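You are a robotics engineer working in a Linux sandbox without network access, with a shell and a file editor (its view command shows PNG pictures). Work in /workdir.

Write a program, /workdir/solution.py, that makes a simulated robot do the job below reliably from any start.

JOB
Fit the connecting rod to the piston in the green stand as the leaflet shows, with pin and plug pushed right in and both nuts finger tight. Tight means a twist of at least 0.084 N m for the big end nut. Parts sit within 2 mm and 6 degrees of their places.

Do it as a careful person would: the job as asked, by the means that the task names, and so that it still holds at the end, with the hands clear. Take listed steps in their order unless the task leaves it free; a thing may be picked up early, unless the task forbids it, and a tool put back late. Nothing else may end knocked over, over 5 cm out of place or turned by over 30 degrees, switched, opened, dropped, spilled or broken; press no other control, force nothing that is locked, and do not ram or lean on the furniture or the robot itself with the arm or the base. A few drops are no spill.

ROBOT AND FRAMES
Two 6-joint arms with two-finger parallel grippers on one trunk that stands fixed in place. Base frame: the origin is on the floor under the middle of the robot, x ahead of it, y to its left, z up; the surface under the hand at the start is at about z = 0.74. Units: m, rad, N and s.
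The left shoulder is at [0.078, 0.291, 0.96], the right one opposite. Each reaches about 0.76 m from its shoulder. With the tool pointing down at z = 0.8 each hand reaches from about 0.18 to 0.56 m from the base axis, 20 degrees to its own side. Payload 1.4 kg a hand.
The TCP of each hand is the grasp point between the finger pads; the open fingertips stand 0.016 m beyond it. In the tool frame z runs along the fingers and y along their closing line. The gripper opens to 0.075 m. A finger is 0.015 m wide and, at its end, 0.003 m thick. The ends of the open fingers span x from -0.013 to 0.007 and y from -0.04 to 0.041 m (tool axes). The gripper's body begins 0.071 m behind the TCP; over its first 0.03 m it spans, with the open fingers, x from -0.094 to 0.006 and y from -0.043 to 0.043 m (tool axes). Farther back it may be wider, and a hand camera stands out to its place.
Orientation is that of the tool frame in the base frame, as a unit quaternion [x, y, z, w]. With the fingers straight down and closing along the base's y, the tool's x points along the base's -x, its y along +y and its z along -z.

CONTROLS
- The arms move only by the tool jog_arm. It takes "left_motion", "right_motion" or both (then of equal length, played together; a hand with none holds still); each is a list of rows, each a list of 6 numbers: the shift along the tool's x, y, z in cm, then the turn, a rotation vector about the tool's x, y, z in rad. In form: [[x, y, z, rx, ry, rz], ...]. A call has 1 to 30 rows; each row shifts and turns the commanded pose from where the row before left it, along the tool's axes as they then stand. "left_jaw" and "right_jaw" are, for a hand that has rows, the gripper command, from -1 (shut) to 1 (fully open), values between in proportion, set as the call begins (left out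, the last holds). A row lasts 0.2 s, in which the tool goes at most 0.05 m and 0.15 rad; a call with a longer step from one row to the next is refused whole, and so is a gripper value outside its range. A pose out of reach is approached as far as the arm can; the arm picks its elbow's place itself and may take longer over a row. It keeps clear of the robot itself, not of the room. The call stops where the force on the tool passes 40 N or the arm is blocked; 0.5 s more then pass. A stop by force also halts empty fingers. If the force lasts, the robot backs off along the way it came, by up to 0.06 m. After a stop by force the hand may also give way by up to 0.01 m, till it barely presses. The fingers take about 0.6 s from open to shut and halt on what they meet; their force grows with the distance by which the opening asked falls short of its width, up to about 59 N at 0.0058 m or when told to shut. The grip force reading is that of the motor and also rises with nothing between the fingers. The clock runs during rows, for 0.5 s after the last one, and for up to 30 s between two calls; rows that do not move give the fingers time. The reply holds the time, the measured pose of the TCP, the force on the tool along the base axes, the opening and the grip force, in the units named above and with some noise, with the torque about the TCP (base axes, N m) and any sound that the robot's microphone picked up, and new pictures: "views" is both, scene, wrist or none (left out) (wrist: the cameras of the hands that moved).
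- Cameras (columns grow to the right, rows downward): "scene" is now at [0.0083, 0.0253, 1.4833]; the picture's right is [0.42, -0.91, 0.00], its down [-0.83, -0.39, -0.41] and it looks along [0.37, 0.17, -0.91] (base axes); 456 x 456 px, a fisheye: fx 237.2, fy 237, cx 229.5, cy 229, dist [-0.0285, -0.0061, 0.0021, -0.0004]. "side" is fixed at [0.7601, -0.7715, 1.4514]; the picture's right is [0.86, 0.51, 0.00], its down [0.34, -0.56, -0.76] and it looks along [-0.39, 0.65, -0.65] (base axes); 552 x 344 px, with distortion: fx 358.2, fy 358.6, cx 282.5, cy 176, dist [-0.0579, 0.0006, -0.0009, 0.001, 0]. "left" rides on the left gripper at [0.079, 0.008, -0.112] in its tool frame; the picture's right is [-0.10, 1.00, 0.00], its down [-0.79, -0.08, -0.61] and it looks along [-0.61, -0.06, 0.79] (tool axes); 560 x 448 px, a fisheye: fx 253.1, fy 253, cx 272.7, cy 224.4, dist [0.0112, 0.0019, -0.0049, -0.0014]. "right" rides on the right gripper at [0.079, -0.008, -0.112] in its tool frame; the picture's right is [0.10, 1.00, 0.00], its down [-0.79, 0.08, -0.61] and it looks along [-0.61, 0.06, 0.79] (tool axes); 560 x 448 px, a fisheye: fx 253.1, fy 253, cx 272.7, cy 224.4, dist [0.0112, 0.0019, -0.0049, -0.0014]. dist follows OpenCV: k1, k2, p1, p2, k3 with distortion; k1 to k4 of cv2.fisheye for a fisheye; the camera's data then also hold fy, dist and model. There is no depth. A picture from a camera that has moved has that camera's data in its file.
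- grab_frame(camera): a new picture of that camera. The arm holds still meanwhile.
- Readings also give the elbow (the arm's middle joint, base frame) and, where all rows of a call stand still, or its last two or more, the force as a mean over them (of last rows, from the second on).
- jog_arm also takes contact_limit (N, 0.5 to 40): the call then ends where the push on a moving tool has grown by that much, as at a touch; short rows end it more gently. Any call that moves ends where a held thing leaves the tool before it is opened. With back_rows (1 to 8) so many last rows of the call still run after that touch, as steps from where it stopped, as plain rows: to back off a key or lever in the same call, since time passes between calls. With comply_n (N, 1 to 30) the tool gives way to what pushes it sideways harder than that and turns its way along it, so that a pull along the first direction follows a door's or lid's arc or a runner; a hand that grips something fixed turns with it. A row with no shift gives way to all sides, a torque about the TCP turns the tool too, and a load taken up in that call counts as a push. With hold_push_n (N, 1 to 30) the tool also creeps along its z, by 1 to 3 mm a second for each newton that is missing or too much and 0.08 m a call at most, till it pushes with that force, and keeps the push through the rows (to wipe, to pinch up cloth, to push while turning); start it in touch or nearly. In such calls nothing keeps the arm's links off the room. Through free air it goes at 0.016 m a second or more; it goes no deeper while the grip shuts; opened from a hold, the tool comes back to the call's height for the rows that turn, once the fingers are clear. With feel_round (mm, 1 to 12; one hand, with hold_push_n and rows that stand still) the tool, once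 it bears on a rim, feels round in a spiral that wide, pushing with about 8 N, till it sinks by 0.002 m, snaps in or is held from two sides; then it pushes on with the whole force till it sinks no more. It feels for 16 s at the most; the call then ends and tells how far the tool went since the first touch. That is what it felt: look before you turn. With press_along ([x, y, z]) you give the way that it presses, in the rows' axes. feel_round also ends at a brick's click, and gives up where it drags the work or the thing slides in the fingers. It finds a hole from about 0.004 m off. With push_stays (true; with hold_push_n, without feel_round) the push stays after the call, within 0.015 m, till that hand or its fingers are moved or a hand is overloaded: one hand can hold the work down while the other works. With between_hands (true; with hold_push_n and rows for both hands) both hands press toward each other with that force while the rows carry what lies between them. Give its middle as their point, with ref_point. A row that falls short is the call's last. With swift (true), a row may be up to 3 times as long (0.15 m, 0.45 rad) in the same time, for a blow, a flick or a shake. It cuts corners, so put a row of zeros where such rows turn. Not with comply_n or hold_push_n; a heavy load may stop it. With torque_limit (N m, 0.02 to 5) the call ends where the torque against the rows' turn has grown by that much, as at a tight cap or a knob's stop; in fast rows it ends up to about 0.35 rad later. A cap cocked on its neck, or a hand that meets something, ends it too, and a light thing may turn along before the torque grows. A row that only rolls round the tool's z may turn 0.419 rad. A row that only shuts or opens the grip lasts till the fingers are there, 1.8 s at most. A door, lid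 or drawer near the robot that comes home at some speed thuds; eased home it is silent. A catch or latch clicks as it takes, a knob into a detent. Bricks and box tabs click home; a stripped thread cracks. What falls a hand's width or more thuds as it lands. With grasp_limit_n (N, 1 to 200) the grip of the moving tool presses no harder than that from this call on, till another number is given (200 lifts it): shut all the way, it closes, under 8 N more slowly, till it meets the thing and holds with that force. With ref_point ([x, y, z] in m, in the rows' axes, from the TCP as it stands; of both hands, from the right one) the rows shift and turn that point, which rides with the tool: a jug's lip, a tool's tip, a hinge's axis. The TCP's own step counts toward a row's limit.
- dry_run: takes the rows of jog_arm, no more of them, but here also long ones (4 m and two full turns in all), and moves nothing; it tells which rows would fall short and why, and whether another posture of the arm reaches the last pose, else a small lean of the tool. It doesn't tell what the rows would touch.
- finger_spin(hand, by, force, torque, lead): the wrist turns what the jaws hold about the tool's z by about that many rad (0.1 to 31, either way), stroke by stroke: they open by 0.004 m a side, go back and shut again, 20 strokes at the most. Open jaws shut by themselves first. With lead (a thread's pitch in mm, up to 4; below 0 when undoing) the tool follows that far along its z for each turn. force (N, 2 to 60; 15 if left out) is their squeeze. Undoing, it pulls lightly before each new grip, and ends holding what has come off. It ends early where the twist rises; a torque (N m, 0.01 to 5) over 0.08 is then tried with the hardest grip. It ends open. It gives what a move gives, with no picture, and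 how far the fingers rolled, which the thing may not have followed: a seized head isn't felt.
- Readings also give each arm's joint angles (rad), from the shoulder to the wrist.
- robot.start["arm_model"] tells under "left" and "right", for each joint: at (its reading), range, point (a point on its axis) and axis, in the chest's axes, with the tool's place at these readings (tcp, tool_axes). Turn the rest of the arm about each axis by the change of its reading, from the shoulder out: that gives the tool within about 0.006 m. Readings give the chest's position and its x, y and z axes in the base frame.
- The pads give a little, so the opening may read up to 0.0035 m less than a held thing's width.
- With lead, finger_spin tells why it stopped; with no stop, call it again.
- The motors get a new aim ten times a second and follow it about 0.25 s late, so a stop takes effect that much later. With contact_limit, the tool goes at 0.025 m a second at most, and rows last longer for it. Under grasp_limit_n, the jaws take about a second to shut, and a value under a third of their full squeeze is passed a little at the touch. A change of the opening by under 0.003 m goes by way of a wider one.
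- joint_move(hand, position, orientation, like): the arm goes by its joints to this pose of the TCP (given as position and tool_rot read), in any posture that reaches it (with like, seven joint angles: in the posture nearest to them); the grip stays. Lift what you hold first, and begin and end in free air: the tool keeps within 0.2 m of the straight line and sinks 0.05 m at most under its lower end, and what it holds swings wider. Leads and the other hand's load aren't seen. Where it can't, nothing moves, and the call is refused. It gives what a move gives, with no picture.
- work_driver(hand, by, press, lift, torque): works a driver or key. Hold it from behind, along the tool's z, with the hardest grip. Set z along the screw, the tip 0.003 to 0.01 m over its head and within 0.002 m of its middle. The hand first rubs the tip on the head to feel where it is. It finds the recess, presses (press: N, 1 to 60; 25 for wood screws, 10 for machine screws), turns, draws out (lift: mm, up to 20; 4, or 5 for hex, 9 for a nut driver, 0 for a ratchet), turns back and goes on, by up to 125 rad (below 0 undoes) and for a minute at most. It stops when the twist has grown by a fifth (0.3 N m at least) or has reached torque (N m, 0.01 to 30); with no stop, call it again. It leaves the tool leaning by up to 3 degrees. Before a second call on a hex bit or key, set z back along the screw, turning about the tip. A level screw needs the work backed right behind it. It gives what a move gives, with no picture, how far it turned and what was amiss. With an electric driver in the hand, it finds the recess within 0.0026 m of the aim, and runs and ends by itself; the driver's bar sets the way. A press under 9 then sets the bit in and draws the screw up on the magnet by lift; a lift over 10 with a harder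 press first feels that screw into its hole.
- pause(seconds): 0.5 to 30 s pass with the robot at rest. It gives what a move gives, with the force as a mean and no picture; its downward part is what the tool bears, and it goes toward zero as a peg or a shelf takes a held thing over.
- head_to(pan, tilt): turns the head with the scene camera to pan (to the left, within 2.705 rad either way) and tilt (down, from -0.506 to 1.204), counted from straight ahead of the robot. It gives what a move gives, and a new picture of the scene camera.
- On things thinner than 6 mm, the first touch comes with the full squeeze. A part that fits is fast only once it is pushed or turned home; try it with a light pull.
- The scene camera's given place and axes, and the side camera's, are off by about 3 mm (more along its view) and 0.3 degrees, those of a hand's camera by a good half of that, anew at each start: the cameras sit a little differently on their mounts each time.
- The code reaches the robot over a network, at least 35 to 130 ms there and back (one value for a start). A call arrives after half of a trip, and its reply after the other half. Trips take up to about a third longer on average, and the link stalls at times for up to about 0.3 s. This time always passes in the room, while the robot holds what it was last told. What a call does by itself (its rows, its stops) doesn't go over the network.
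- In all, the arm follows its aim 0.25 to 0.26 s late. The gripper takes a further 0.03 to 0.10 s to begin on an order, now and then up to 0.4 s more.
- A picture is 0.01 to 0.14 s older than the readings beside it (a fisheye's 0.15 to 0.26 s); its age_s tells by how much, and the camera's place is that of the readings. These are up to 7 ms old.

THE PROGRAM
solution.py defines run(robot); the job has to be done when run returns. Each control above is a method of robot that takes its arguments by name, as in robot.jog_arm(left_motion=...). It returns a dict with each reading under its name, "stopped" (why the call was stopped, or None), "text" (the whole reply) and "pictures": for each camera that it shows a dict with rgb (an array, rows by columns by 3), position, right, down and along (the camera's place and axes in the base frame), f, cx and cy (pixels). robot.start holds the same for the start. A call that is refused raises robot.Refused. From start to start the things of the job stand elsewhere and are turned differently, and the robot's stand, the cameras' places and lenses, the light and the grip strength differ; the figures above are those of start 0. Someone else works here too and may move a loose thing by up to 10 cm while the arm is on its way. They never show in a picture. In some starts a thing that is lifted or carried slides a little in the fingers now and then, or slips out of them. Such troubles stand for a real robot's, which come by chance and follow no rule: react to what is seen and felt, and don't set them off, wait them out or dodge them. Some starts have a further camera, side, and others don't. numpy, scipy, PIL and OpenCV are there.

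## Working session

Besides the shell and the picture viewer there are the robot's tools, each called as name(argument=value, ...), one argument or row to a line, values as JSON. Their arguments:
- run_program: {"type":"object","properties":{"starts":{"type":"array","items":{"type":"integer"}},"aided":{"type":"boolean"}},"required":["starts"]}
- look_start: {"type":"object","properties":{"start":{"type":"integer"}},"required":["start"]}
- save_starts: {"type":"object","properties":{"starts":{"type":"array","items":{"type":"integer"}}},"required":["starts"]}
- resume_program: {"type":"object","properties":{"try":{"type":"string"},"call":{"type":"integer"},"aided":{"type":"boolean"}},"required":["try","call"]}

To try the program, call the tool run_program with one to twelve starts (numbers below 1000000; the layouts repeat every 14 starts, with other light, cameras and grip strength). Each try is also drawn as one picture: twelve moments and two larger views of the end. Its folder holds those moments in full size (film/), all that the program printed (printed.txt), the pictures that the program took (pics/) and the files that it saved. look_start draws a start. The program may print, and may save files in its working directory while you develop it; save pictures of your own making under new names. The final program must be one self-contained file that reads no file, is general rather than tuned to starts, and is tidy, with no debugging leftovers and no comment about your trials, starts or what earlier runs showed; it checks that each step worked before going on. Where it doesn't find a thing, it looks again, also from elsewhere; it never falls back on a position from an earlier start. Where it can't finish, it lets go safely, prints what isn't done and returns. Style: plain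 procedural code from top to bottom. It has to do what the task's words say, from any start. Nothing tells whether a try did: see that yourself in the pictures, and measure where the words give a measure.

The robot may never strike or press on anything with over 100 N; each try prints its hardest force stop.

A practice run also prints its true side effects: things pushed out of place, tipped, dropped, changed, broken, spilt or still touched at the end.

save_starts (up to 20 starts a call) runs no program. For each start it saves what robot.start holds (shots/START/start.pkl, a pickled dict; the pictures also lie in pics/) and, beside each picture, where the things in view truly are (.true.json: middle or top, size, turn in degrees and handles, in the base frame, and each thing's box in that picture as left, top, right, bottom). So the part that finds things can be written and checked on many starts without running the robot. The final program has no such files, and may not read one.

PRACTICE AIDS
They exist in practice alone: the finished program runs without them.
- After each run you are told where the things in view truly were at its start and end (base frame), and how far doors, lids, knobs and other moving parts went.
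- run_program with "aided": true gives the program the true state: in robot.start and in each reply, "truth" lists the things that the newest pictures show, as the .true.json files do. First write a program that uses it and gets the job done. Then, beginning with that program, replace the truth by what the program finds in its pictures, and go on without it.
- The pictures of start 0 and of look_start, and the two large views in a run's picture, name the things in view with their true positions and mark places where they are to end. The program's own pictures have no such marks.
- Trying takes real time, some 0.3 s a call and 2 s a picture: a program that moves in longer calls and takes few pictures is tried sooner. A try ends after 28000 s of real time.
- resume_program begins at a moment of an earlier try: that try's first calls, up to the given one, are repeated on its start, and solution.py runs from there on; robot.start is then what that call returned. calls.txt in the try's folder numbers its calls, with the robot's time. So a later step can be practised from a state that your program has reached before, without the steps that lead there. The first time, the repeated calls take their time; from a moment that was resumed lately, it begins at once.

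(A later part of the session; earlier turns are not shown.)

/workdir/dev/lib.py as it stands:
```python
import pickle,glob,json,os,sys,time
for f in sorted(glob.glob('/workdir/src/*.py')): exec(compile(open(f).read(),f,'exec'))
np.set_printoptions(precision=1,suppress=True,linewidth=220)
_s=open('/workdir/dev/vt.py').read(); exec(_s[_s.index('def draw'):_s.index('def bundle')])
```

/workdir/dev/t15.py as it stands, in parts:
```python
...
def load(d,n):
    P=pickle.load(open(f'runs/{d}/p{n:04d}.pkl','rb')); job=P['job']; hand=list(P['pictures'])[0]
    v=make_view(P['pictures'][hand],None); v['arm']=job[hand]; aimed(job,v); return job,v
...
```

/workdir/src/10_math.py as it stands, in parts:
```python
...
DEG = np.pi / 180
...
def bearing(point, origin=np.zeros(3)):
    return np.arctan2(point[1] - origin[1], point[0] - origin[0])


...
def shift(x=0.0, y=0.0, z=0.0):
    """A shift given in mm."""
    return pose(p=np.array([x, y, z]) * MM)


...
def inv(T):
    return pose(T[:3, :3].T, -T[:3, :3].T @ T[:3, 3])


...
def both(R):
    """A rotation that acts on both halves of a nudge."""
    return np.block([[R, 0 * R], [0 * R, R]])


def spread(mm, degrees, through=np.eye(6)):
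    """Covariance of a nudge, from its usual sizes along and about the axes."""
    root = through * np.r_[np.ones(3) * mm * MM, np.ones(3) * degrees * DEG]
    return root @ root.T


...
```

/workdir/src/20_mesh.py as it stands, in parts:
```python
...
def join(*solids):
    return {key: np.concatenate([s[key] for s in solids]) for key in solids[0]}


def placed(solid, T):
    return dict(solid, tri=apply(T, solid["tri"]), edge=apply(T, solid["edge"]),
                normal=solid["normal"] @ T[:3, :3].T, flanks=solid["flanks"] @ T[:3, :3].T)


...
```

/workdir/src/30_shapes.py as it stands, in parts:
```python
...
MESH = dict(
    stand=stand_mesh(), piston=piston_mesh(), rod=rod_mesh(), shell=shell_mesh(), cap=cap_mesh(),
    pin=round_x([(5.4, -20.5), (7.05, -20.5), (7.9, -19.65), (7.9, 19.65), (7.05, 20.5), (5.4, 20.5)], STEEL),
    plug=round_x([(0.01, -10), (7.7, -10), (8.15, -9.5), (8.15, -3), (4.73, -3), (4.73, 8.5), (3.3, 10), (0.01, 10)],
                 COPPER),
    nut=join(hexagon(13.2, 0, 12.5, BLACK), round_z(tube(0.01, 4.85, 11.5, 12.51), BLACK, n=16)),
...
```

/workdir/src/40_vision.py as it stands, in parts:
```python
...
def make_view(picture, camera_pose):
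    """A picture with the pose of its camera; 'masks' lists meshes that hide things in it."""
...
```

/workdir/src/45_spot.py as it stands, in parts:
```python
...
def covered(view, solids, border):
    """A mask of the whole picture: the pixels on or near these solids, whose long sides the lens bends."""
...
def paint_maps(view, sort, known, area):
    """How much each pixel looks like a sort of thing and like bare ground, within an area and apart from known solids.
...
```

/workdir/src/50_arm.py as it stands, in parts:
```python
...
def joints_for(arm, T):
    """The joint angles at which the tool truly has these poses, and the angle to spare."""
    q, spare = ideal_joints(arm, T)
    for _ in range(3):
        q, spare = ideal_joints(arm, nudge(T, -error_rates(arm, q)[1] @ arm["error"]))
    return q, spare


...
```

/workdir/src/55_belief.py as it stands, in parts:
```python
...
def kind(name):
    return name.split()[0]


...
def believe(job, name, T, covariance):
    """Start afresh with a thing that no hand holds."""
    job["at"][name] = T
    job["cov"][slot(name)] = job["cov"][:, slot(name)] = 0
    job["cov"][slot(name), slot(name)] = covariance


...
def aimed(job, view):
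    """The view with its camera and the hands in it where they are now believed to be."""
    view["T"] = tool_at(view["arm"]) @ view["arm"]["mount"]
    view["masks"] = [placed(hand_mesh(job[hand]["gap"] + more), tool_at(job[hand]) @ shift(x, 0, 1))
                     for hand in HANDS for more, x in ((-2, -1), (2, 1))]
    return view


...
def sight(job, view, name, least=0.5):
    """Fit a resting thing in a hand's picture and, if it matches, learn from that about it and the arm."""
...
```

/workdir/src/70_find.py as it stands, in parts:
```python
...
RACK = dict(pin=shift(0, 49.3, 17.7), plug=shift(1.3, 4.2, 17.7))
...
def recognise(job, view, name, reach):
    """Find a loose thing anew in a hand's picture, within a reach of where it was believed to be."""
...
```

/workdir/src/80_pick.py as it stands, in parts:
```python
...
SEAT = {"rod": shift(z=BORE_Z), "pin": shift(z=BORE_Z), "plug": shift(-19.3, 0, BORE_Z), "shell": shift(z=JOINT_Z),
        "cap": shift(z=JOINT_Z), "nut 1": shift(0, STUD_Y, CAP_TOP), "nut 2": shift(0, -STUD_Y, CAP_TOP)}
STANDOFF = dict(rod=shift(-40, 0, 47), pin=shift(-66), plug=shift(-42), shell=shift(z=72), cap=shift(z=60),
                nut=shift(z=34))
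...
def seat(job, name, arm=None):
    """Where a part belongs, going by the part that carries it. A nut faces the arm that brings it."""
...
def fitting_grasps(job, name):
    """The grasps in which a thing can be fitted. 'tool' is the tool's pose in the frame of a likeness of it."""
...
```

View /workdir/v/b.png

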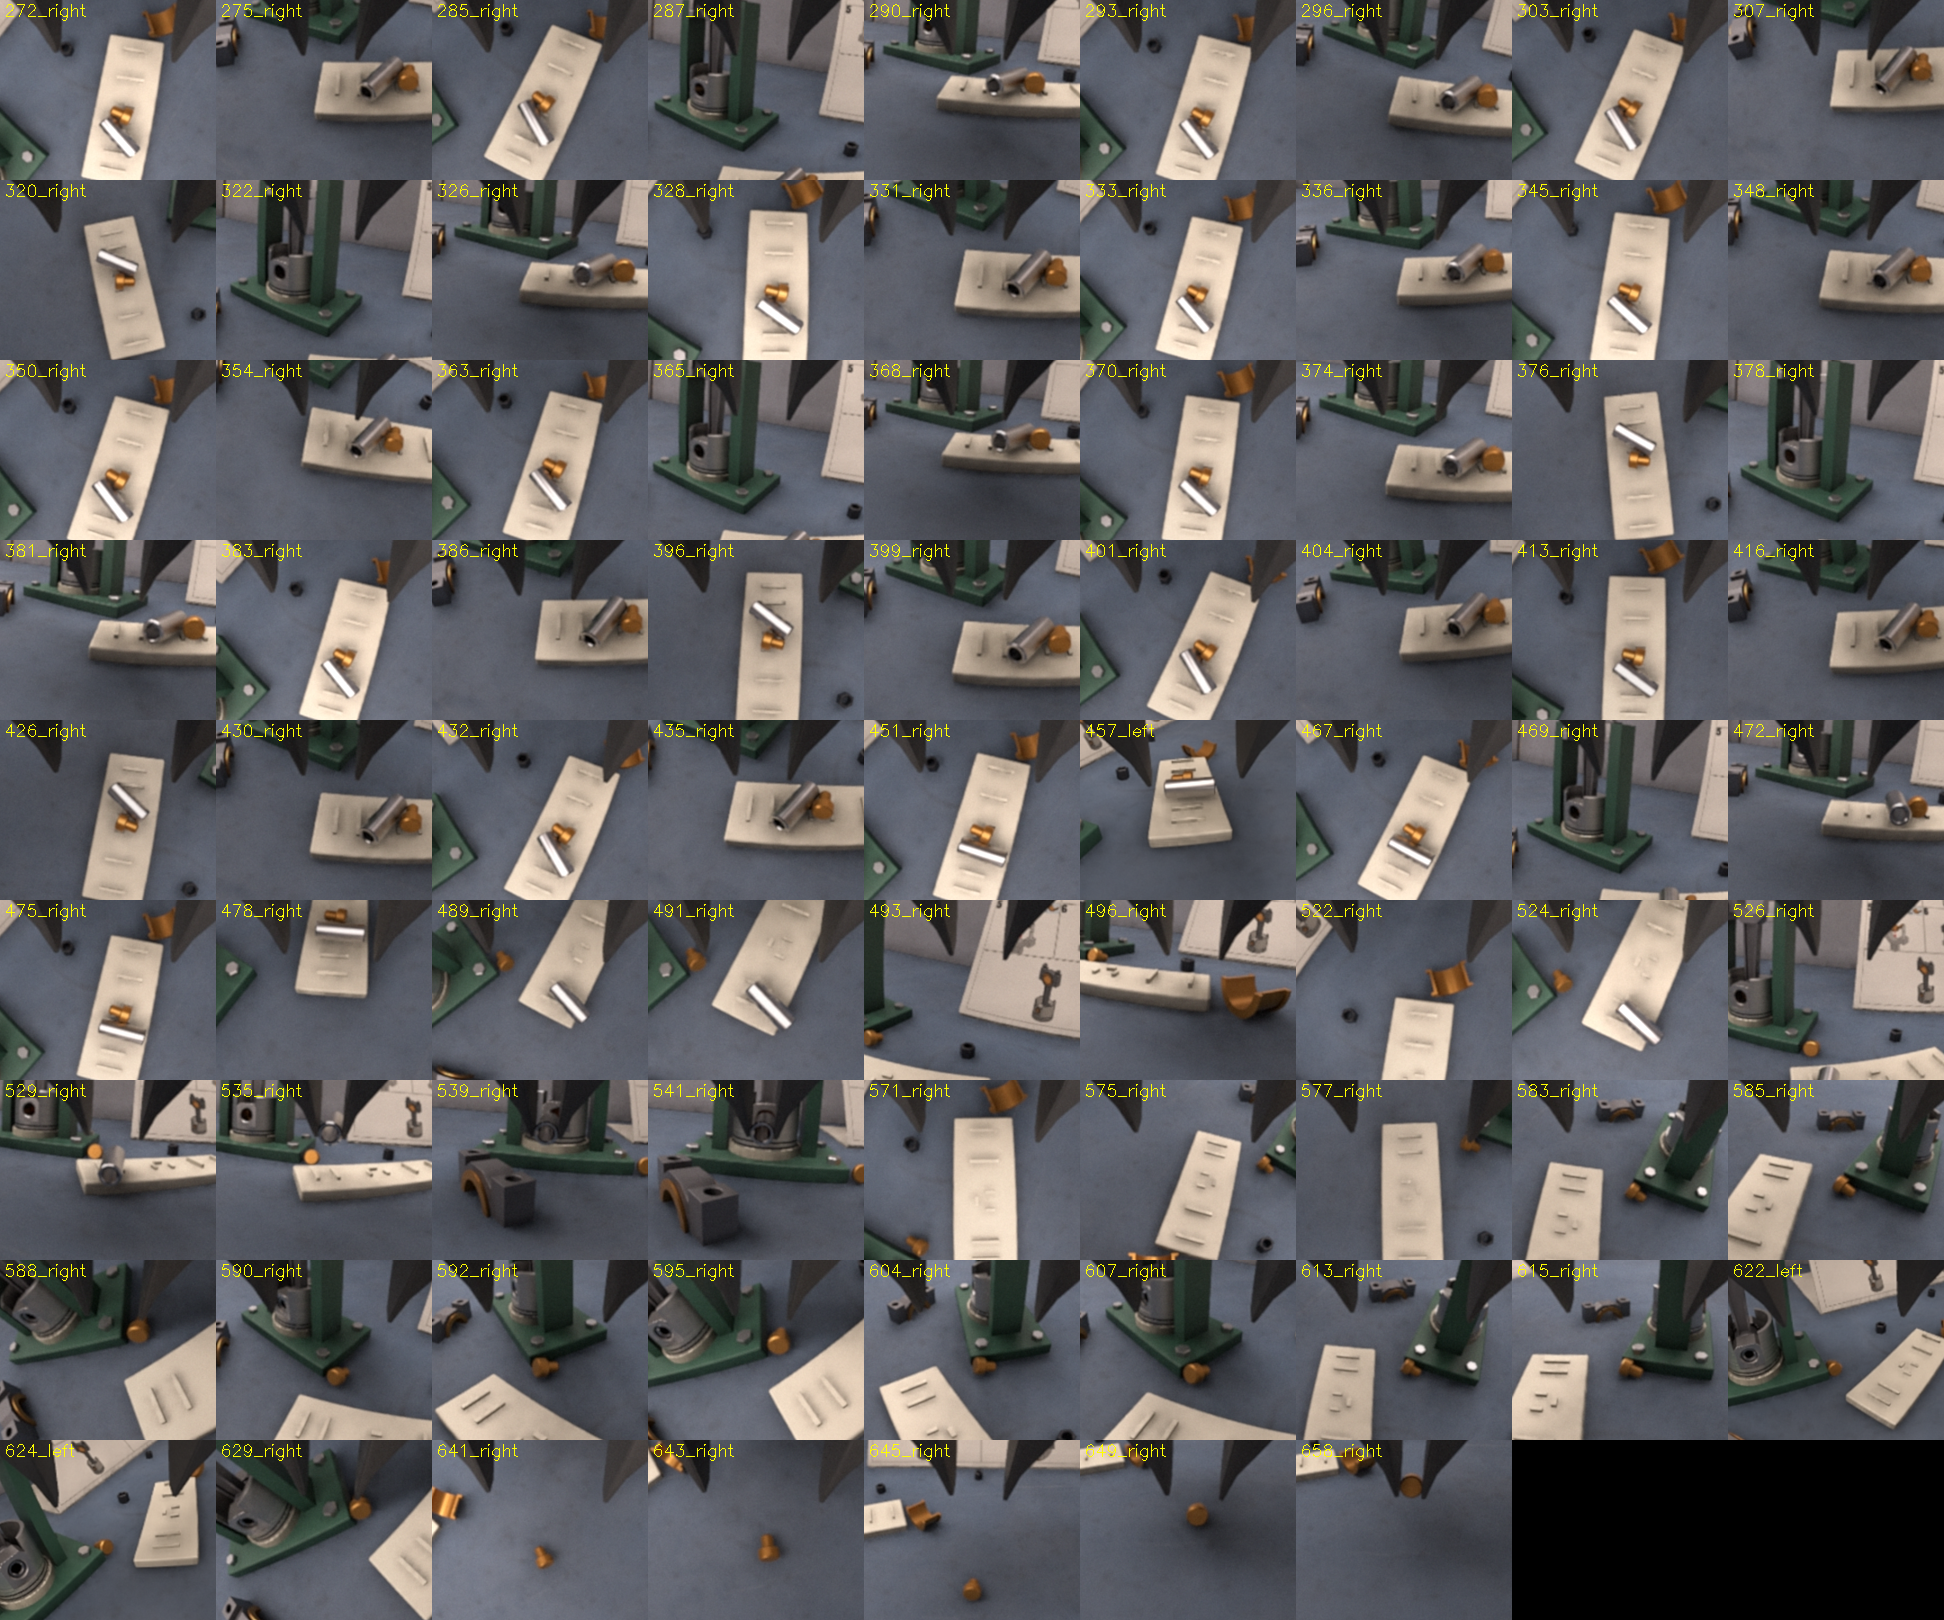

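View /workdir/v/a.png

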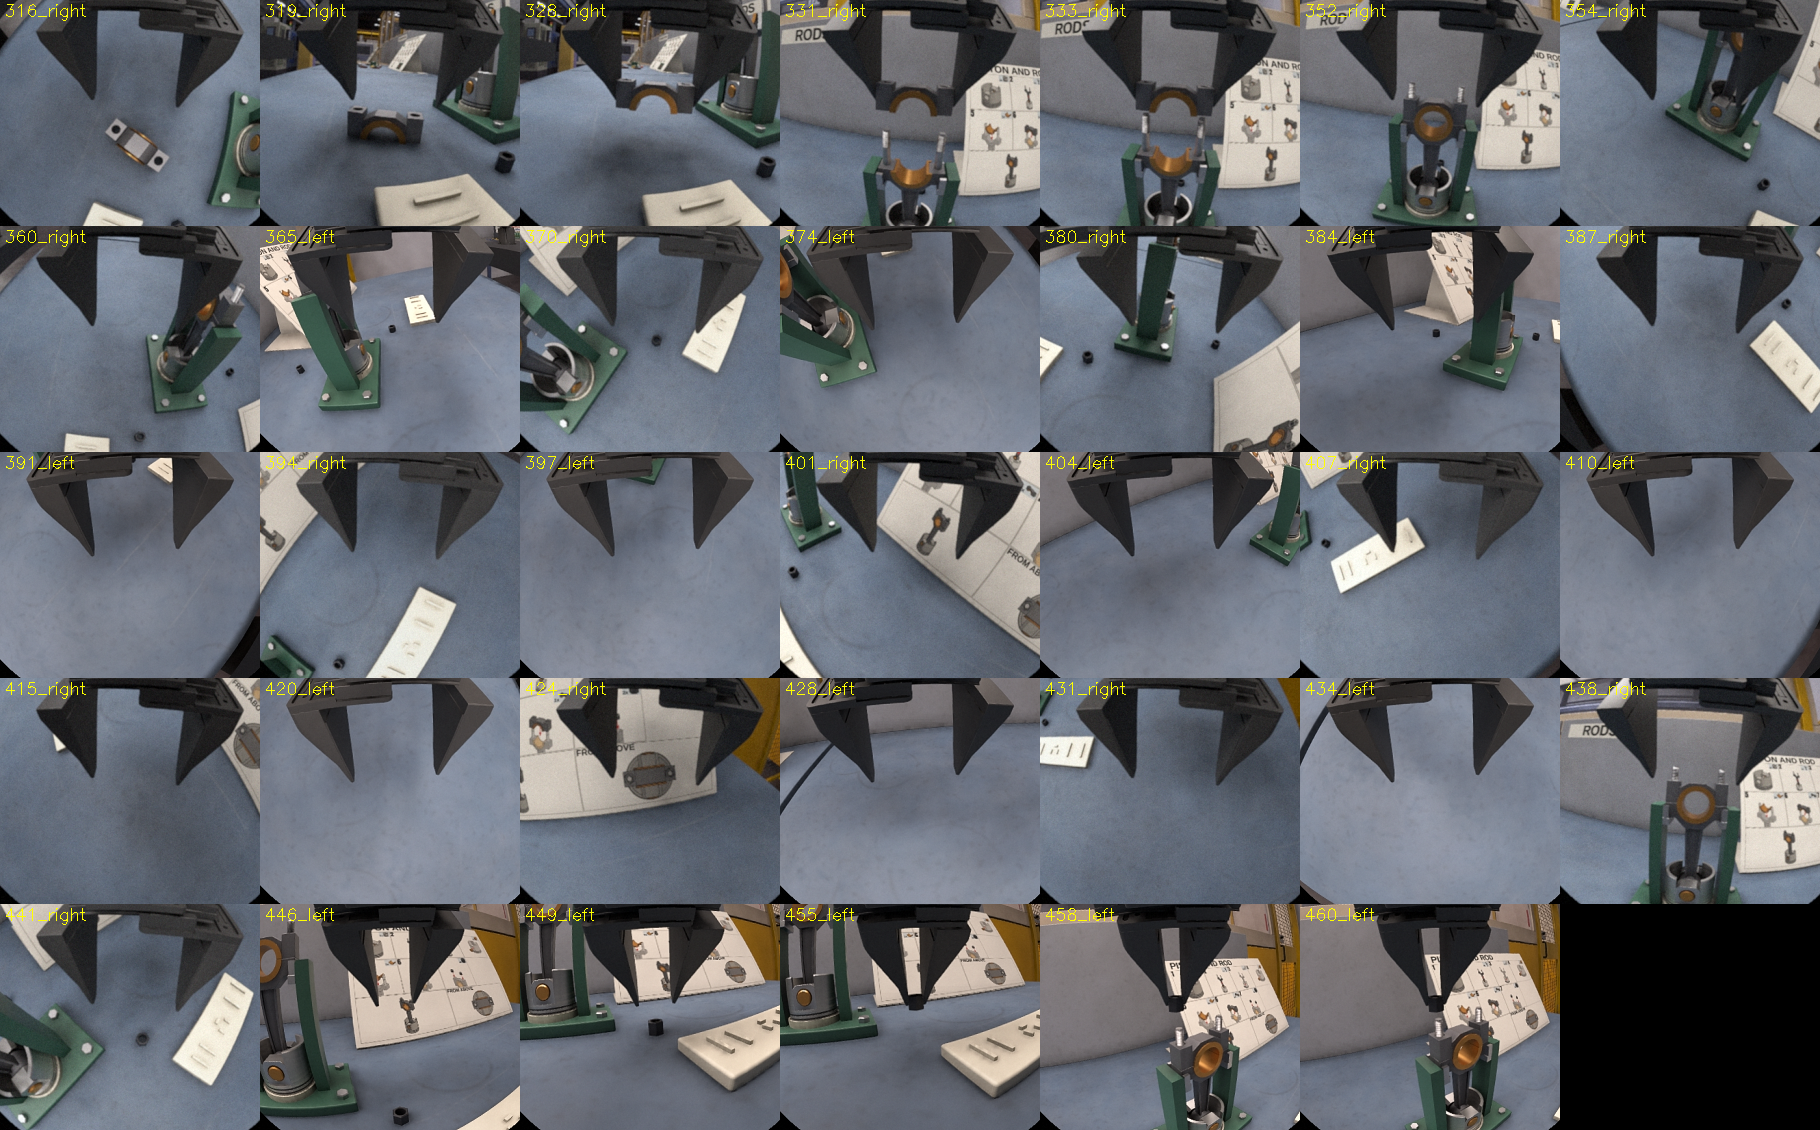

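```bash
cd /workdir && cat dev/practice.py dev/x5.py dev/x13.py dev/build.sh; cat > dev/t26.py <<'E'
exec(open('/workdir/dev/lib.py').read())
import re
def log(*a): pass
# elbow margins of fitting grasps per layout
for d in ('048_start168','048_start170','048_start171','048_start172','048_start175','045_start164'):
    f=sorted(glob.glob(f'runs/{d}/p0*.pkl'))[-1]; job=pickle.load(open(f,'rb'))['job']; at=dict(job['at'])
    print(d,job['at']['stand'][:3,3]*1e3)
    for i,name in enumerate(SEAT):
        job['at']={k:v for k,v in at.items() if k not in list(SEAT)[i:]}
        o=[]
        for g in fitting_grasps(job,name):
            if np.allclose(g['like'],np.eye(4)):
                q,sp=joints_for(g['arm'],seat(job,name,g['arm'])@np.array([STANDOFF[kind(name)]@g['tool'],g['tool']]))
                o.append('%s e%.2f s%.2f c%.1f'%(g['arm']['hand'][0],q[:,2].min(),sp.min(),g['cost']))
        print('  ',name,' | '.join(o))
E
python3 dev/t26.py
```

```text
import pickle, time, os, copy
np.set_printoptions(precision=1, suppress=True, linewidth=200)
DEV = dict(n=0, t0=time.time(), truth={}, clock=0)
def log(*a):
    with open('log.txt', 'a') as f: print('[%d %.0fs %.0fs]' % (DEV['n'], DEV['clock'], time.time() - DEV['t0']), *a, file=f)
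def state(job): return copy.deepcopy({k: v for k, v in job.items() if k != 'robot'})
class Spy:
    def __init__(s, robot): s.r = robot; s.start = robot.start; s.Refused = robot.Refused
    def __getattr__(s, name):
        def call(**kw):
            if time.time() - DEV['t0'] > DEV.get('limit', 4800): raise RuntimeError('dev time limit')
            r = getattr(s.r, name)(**kw); DEV['n'] += 1
            if 'clock' in r: DEV['clock'] = r['clock']; DEV['last'] = r
            if 'clock' in r and 'job' in DEV: trace(DEV['job'], name, kw, r)
            if r.get('truth'): DEV['truth'] = r['truth']
            if r.get('pictures') and 'job' in DEV:
                pickle.dump(dict(pictures=r['pictures'], truth=r.get('truth'), job=state(DEV['job'])), open('p%04d.pkl' % DEV['n'], 'wb'))
            extra = [l for l in r['text'].split('\n') if not l.startswith(('left_', 'right_', 'clock', 'chest', 'head pan', 'left joints allow', 'right joints allow', 'stops so far')) and l] if name != 'grab_frame' and name != 'head_to' else []
            if r['stopped'] or extra: log('NOTE', name, r['stopped'], ' | '.join(extra)[:300])
            return r
        return call
_make_job = make_job
def make_job(robot):
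    DEV['job'] = _make_job(Spy(robot)); return DEV['job']
def checkpoint(job, name):
    pickle.dump(dict(state(job), n=DEV['n']), open('ck_%d.pkl' % DEV['n'], 'wb')); log('CHECKPOINT', name)
_search = search
def search(view, solid, guess, cov, masks):
    r = _search(view, solid, guess, cov, masks)
    log('  fit', [k for k in MESH if MESH[k] is solid], '%.2f' % r[2], between(guess, r[0]) * 1e3)
    return r
_trim = trim
def trim(job, arm, point, target, *a, **k):
    n = DEV['n']; r = _trim(job, arm, point, target, *a, **k); log('  trim', r, DEV['n'] - n, (apply(tool_at(arm), point) - target) * 1e3); return r
def restore(robot, path):
    job = make_job(robot) if 'arm_model' in robot.start and len(robot.start.get('pictures', ())) > 2 else dict(robot=Spy(robot))
    job.update(pickle.load(open('/workdir/runs/' + path, 'rb'))); DEV['job'] = job; DEV['n'] = job.pop('n', 0)
    for h in HANDS: job[h].setdefault('friction', np.zeros((2, 6)))
    job.setdefault('fallen', [])
    if 'tried' not in job: job.update(tried=[], bringer={}); job['furniture'].append((shift(z=960), ((-200, -450, -185), (178, 450, -95))))
    for h, s in (('left', [-1, 1, 1, 1, -1, -1]), ('right', [1] * 6)):
        if 'sense' not in job[h]: job[h].update(sense=np.array(s), zeros=[np.array([0, 0, -.24, .24, -s[4] * np.pi / 2, 0])] * 5)
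    return job
def lag(arm): return 'lag %s' % (arm['lag'] * 1e3)


def truth(job, word):
    word = dict(rod='conn', pin='gud').get(word, word.split()[0])
    return [(t['centre'], t['yaw'], t['tilt']) for t in DEV['truth'] if word in t['name']]
def force(arm):
    r = DEV['last']; return np.array(r.get(arm['hand'] + '_mean force', r[arm['hand'] + '_ft_force']))
import traceback
def guarded(f):
    def run(robot):
        try: f(robot)
        except Exception: log(traceback.format_exc())
    return run
def trace(job, name, kw, r):
    h = DEV['hand'] = next((k.split('_')[0] for k in kw if k.endswith('_motion')), DEV.get('hand', 'left'))
    if 'stand' not in job.get('at', ()): return
    arm = job[h]; m = motor_angles(dict(arm, zeros=list(arm['zeros'])), r); e = ideal_joints(arm, arm['command'])[0] - m; q = m - windup(arm, m, e)[0]; T = inv(job['at']['stand']) @ tool_at(arm, q)
    f = lambda v, p='%.0f': ' '.join(p % x for x in v)
    with open('trace.txt', 'a') as o:
        print(DEV['n'], name[0] + str(len(kw.get(h + '_motion', ''))), h[0], 'tip', f(apply(T, TIP) * 1e3, '%.1f'), '| dq', f((q - arm['q']) * 1e3), '| e', f(e * 1e3),
              '| g %.1f %.0f' % (r[h + '_finger_gap'] * 1e3, r[h + '_finger_force']), '| F', f(r.get(h + '_mean force', r[h + '_ft_force'])), file=o)
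run = guarded(run)
def run(robot):
    job = restore(robot, '045_start160/ck_325.pkl')
    T=job['furniture'][-1][0]
    job["leaflet"] = placed(LEAFLET_MASK, T)
    arm = holder(job, 'nut 1')
    take_readings(job, robot.start); arm['command'] = arm['read']
    let_go(job, arm)
    pick(job, 'nut 1')
    log('picked', truth(job, 'nut'))
run = guarded(run)
#!/bin/bash
cd /workdir; cat src/*.py "$@" > solution.py; python3 -c "import ast;ast.parse(open('solution.py').read())" && wc -l solution.py
048_start168 [567.6  -2.6 740. ]
   rod l e1.45 s0.84 c0.1 | l e1.40 s0.87 c0.3 | l e1.49 s0.81 c0.4 | r e1.53 s0.86 c0.1 | r e1.47 s0.90 c0.3 | r e1.56 s0.84 c0.4
   pin 
   plug l e1.20 s1.00 c0.1 | l e1.13 s0.93 c0.3 | l e1.27 s1.03 c0.4 | r e1.26 s1.06 c0.1 | r e1.19 s0.99 c0.3 | r e1.32 s1.03 c0.4
   shell l e0.68 s0.48 c0.2 | l e0.84 s0.64 c0.3 | l e0.46 s0.26 c0.7 | r e0.80 s0.60 c0.2 | r e0.94 s0.74 c0.3 | r e0.62 s0.42 c0.5 | r e0.38 s0.18 c1.0
   cap l e0.51 s0.31 c0.3 | l e0.75 s0.55 c0.3 | r e0.65 s0.45 c0.2 | r e0.86 s0.66 c0.3 | r e0.35 s0.15 c1.0
   nut 1 l e0.99 s0.79 c0.1 | l e1.10 s0.90 c0.3 | l e0.84 s0.64 c0.5 | l e0.64 s0.44 c0.7 | r e0.89 s0.69 c0.1 | r e1.00 s0.80 c0.3 | r e0.71 s0.51 c0.5 | r e0.47 s0.27 c0.8
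   nut 2 l e0.78 s0.58 c0.2 | l e0.90 s0.70 c0.3 | l e0.57 s0.37 c0.6 | r e1.08 s0.88 c0.1 | r e1.18 s0.98 c0.3 | r e0.94 s0.74 c0.4 | r e0.77 s0.57 c0.6 | r e0.49 s0.29 c0.9
048_start170 [575.5 103.7 740. ]
   rod l e1.86 s0.71 c0.1 | l e1.81 s0.85 c0.3 | l e1.89 s0.60 c0.5 | r e1.07 s0.68 c0.1 | r e0.99 s0.72 c0.3 | r e1.11 s0.65 c0.5
   pin 
   plug l e1.64 s0.99 c0.1 | l e1.58 s1.05 c0.2 | l e1.70 s0.94 c0.4 | r e0.66 s0.46 c0.2 | r e0.54 s0.34 c0.4 | r e0.76 s0.56 c0.5
   shell l e1.24 s1.04 c0.1 | l e1.34 s1.14 c0.2 | l e1.12 s0.92 c0.4 | l e0.99 s0.79 c0.6
   cap l e1.14 s0.94 c0.1 | l e1.28 s1.08 c0.2 | l e0.98 s0.78 c0.4 | l e0.78 s0.58 c0.6
   nut 1 l e1.36 s1.16 c0.1 | l e1.44 s1.24 c0.2 | l e1.24 s1.04 c0.4 | l e1.12 s0.92 c0.6 | l e0.94 s0.74 c0.7 | r e0.35 s0.15 c0.8
   nut 2 l e1.25 s1.05 c0.1 | l e1.34 s1.14 c0.2 | l e1.12 s0.92 c0.4 | l e0.98 s0.78 c0.6 | l e0.78 s0.58 c0.8 | r e0.63 s0.43 c0.2 | r e0.78 s0.58 c0.3 | r e0.34 s0.14 c1.0
048_start171 [ 540.8 -326.8  740. ]
   rod r e1.91 s0.55 c0.2 | r e1.87 s0.60 c0.3 | r e1.94 s0.51 c0.5
   pin 
   plug r e1.69 s0.87 c0.1 | r e1.65 s0.92 c0.3 | r e1.73 s0.82 c0.4
   shell r e1.33 s0.91 c0.1 | r e1.41 s0.86 c0.3 | r e1.25 s0.82 c0.4 | r e1.16 s0.72 c0.6
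   cap r e1.27 s0.89 c0.1 | r e1.38 s0.88 c0.3 | r e1.16 s0.76 c0.4 | r e1.04 s0.64 c0.6
   nut 1 r e1.51 s1.22 c0.1 | r e1.58 s1.15 c0.2 | r e1.40 s1.16 c0.4 | r e1.29 s1.03 c0.5 | r e1.14 s0.87 c0.7
   nut 2 r e1.66 s1.06 c0.1 | r e1.73 s0.99 c0.3 | r e1.57 s1.15 c0.4 | r e1.47 s1.07 c0.5 | r e1.33 s0.92 c0.7
048_start172 [553.3 259.4 740. ]
   rod l e1.75 s0.43 c0.2 | l e1.70 s0.49 c0.4 | l e1.79 s0.38 c0.6 | r e0.52 s0.32 c0.3 | r e0.34 s0.14 c0.9 | r e0.61 s0.41 c0.5
   pin 
   plug l e1.56 s0.82 c0.1 | l e1.52 s0.87 c0.3 | l e1.59 s0.76 c0.4
   shell l e1.16 s0.72 c0.1 | l e1.24 s0.78 c0.3 | l e1.09 s0.63 c0.5 | l e1.00 s0.55 c0.6
   cap l e1.11 s0.71 c0.1 | l e1.21 s0.79 c0.3 | l e1.01 s0.59 c0.5 | l e0.89 s0.48 c0.7
   nut 1 l e1.65 s1.07 c0.1 | l e1.72 s1.01 c0.2 | l e1.55 s1.16 c0.4 | l e1.45 s1.04 c0.5 | l e1.31 s0.89 c0.7
   nut 2 l e1.46 s1.25 c0.1 | l e1.54 s1.19 c0.2 | l e1.35 s1.12 c0.4 | l e1.24 s0.99 c0.6 | l e1.08 s0.82 c0.7
048_start175 [621.  159.2 740. ]
   rod l e1.62 s0.89 c0.1 | l e1.57 s1.03 c0.2 | l e1.65 s0.78 c0.4
   pin l e1.33 s1.13 c0.2
   plug l e1.38 s1.18 c0.1 | l e1.30 s1.10 c0.2 | l e1.44 s1.16 c0.4
   shell l e0.93 s0.73 c0.1 | l e1.07 s0.87 c0.3 | l e0.77 s0.57 c0.5 | l e0.56 s0.36 c0.7
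   cap l e0.79 s0.59 c0.2 | l e0.98 s0.78 c0.3 | l e0.53 s0.33 c0.6
   nut 1 l e1.01 s0.81 c0.1 | l e1.11 s0.91 c0.3 | l e0.86 s0.66 c0.5 | l e0.67 s0.47 c0.7 | l e0.29 s0.09 c1.7
   nut 2 l e0.90 s0.70 c0.1 | l e1.01 s0.81 c0.3 | l e0.73 s0.53 c0.5 | l e0.50 s0.30 c0.8
045_start164 [623.8 -51.4 740. ]
   rod l e1.00 s0.80 c0.1 | l e0.93 s0.73 c0.3 | l e1.05 s0.85 c0.4 | r e1.36 s0.99 c0.1 | r e1.31 s1.02 c0.2 | r e1.40 s0.96 c0.4
   pin l e0.49 s0.29 c0.5 | r e1.02 s0.82 c0.3
   plug l e0.58 s0.38 c0.3 | l e0.41 s0.21 c0.6 | l e0.70 s0.50 c0.5 | r e1.08 s0.88 c0.1 | r e0.99 s0.79 c0.3 | r e1.15 s0.95 c0.4
   shell r e0.50 s0.30 c0.3 | r e0.71 s0.51 c0.3
   cap r e0.59 s0.39 c0.4
   nut 1 l e0.47 s0.27 c0.5 | r e0.51 s0.31 c0.3 | r e0.68 s0.48 c0.4
   nut 2 r e0.74 s0.54 c0.2 | r e0.87 s0.67 c0.3 | r e0.52 s0.32 c0.6
```

```bash
cd /workdir && cat > dev/t27.py <<'E'
exec(open('/workdir/dev/lib.py').read())
import re,copy
def log(*a): pass
for d in sys.argv[1:]:
    o=[]
    for l in open(f'runs/{d}/log.txt'):
        m=re.match(r'\[(\d+) .*\] recognise block \d+ ([\d.]+)$',l.strip())
        if not m: continue
        n=int(m[1]); P=pickle.load(open(f'runs/{d}/p{n:04d}.pkl','rb')); job=P['job']; hand=list(P['pictures'])[0]
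        v=make_view(P['pictures'][hand],None); v['arm']=job[hand]; aimed(job,v)
        if not recognise(job,v,'block',0.16): continue
        there='pin' not in job['fitted']
        for part in RACK:
            T=job['at']['block']@RACK[part]; believe(job,part,T,spread([3.5, 1.5, 0.5], [0.5, 0.5, 1], both(T[:3, :3])))
        s=''
        for part in RACK:
            ok=sight(job,v,part); aimed(job,v)
            shade=paint_maps(v,part,[],(job['at']['block']@shift(z=9),(0.027,0.071)))[0]
            within=shade[covered(v,[placed(MESH[part],job['at'][part])],0)].mean()
            off=(inv(job['at']['block']@RACK[part])@job['at'][part])
            s+=' %s %d w%.2f %s y%.0f'%(part,ok,within,off[:3,3]*1e3,bearing(off[:3,0])/DEG)
        print(d,n,'pin there' if there else 'pin gone ',s)
E
python3 dev/t27.py $(cd runs; ls -d 048_*)
```

```text
048_start165 111 pin there  pin 1 w0.68 [-0.   0.4  0. ] y0 plug 1 w0.92 [ 0.2  0.1 -0.1] y-0
048_start165 157 pin gone   pin 1 w0.02 [-7.2 12.1  0.3] y0 plug 1 w0.91 [ 0.7 -0.1 -0.1] y0
048_start166 106 pin there  pin 1 w0.65 [ 0.2 -3.  -0.1] y0 plug 1 w0.95 [ 0.7  0.  -0. ] y-0
048_start166 153 pin gone   pin 1 w0.07 [-6.5 -1.7 -0.2] y-0 plug 1 w0.95 [0.6 0.1 0. ] y-0
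048_start167 118 pin there  pin 1 w0.60 [0.2 0.6 0. ] y-0 plug 1 w0.93 [ 1.   0.1 -0. ] y0
048_start167 166 pin gone   pin 1 w0.02 [-5.4 -0.9 -0.1] y0 plug 1 w0.93 [ 0.3  1.4 -0. ] y-0
048_start167 177 pin gone   pin 1 w0.01 [-6.6 -1.4 -0.2] y-0 plug 1 w0.96 [ 0.7  1.2 -0. ] y-0
048_start168 107 pin there  pin 1 w0.63 [ 0.1  0.4 -0. ] y0 plug 1 w0.93 [ 0.7  0.1 -0. ] y0
048_start168 158 pin gone   pin 1 w0.00 [ 3.6 12.8  0.5] y0 plug 1 w0.88 [ 0.5 -0.1 -0. ] y0
048_start169 113 pin there  pin 1 w0.50 [-1.3  4.4  0.1] y-0 plug 0 w0.09 [-0.1  0.7 -0. ] y0
048_start169 120 pin there  pin 0 w0.28 [0. 0. 0.] y0 plug 0 w0.13 [0. 0. 0.] y0
048_start169 122 pin there  pin 1 w0.77 [ 0.5 -4.8 -0.4] y0 plug 1 w0.80 [-0.2 -0.6 -0. ] y0
048_start169 197 pin gone   pin 1 w0.03 [ 5.2 12.2  0.4] y0 plug 1 w0.97 [ 0.3  0.  -0.1] y-0
048_start170 111 pin there  pin 1 w0.60 [-0.4  0.2  0.1] y-0 plug 1 w0.93 [-0.  -0.2 -0. ] y0
048_start170 201 pin gone   pin 1 w0.00 [ 4.  11.9  0.5] y-0 plug 1 w0.92 [ 0.2  0.  -0. ] y0
048_start171 101 pin there  pin 1 w0.64 [0.4 0.2 0. ] y-0 plug 1 w0.93 [ 0.8 -0.3 -0. ] y0
048_start171 126 pin there  pin 1 w0.61 [-2.7  0.3  0. ] y-0 plug 1 w0.92 [ 0.6 -0.2 -0. ] y0
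048_start171 190 pin gone   pin 1 w0.00 [-6.7 -1.3 -0.1] y-0 plug 1 w0.93 [ 0.7  1.1 -0.1] y0
048_start172 121 pin there  pin 1 w0.63 [-0.2  0.2  0. ] y-0 plug 1 w0.90 [-0.3  0.2 -0. ] y0
048_start172 168 pin gone   pin 1 w0.02 [ 7.4 -1.6 -0.1] y0 plug 1 w0.93 [-0.1 -0.1 -0.1] y0
048_start173 103 pin there  pin 1 w0.56 [ 0.7  0.5 -0. ] y0 plug 1 w0.92 [ 0.5 -0.2 -0. ] y0
048_start173 154 pin gone   pin 1 w0.03 [ 4.5 -1.5 -0.2] y0 plug 1 w0.94 [ 0.4  1.  -0. ] y0
048_start174 108 pin there  pin 1 w0.75 [-0.8  0.2 -0. ] y0 plug 1 w0.97 [-0.4 -0.1 -0. ] y-0
048_start174 154 pin gone   pin 1 w0.01 [-5.7 -1.2 -0. ] y0 plug 1 w0.87 [ 0.8 -0.3 -0. ] y0
048_start175 106 pin there  pin 1 w0.55 [ 0.3  0.3 -0.1] y-1 plug 1 w0.92 [ 0.2 -0.3 -0. ] y-0
048_start175 154 pin gone   pin 0 w0.02 [0. 0. 0.] y0 plug 1 w0.93 [ 0.1 -0.3 -0. ] y-0
048_start176 122 pin there  pin 1 w0.62 [0.2 0.4 0. ] y0 plug 1 w0.93 [ 0.9  0.1 -0.1] y-0
048_start176 180 pin gone   pin 1 w0.00 [-2.4 11.9  0.4] y-0 plug 1 w0.94 [ 0.7 -0.  -0. ] y0
```

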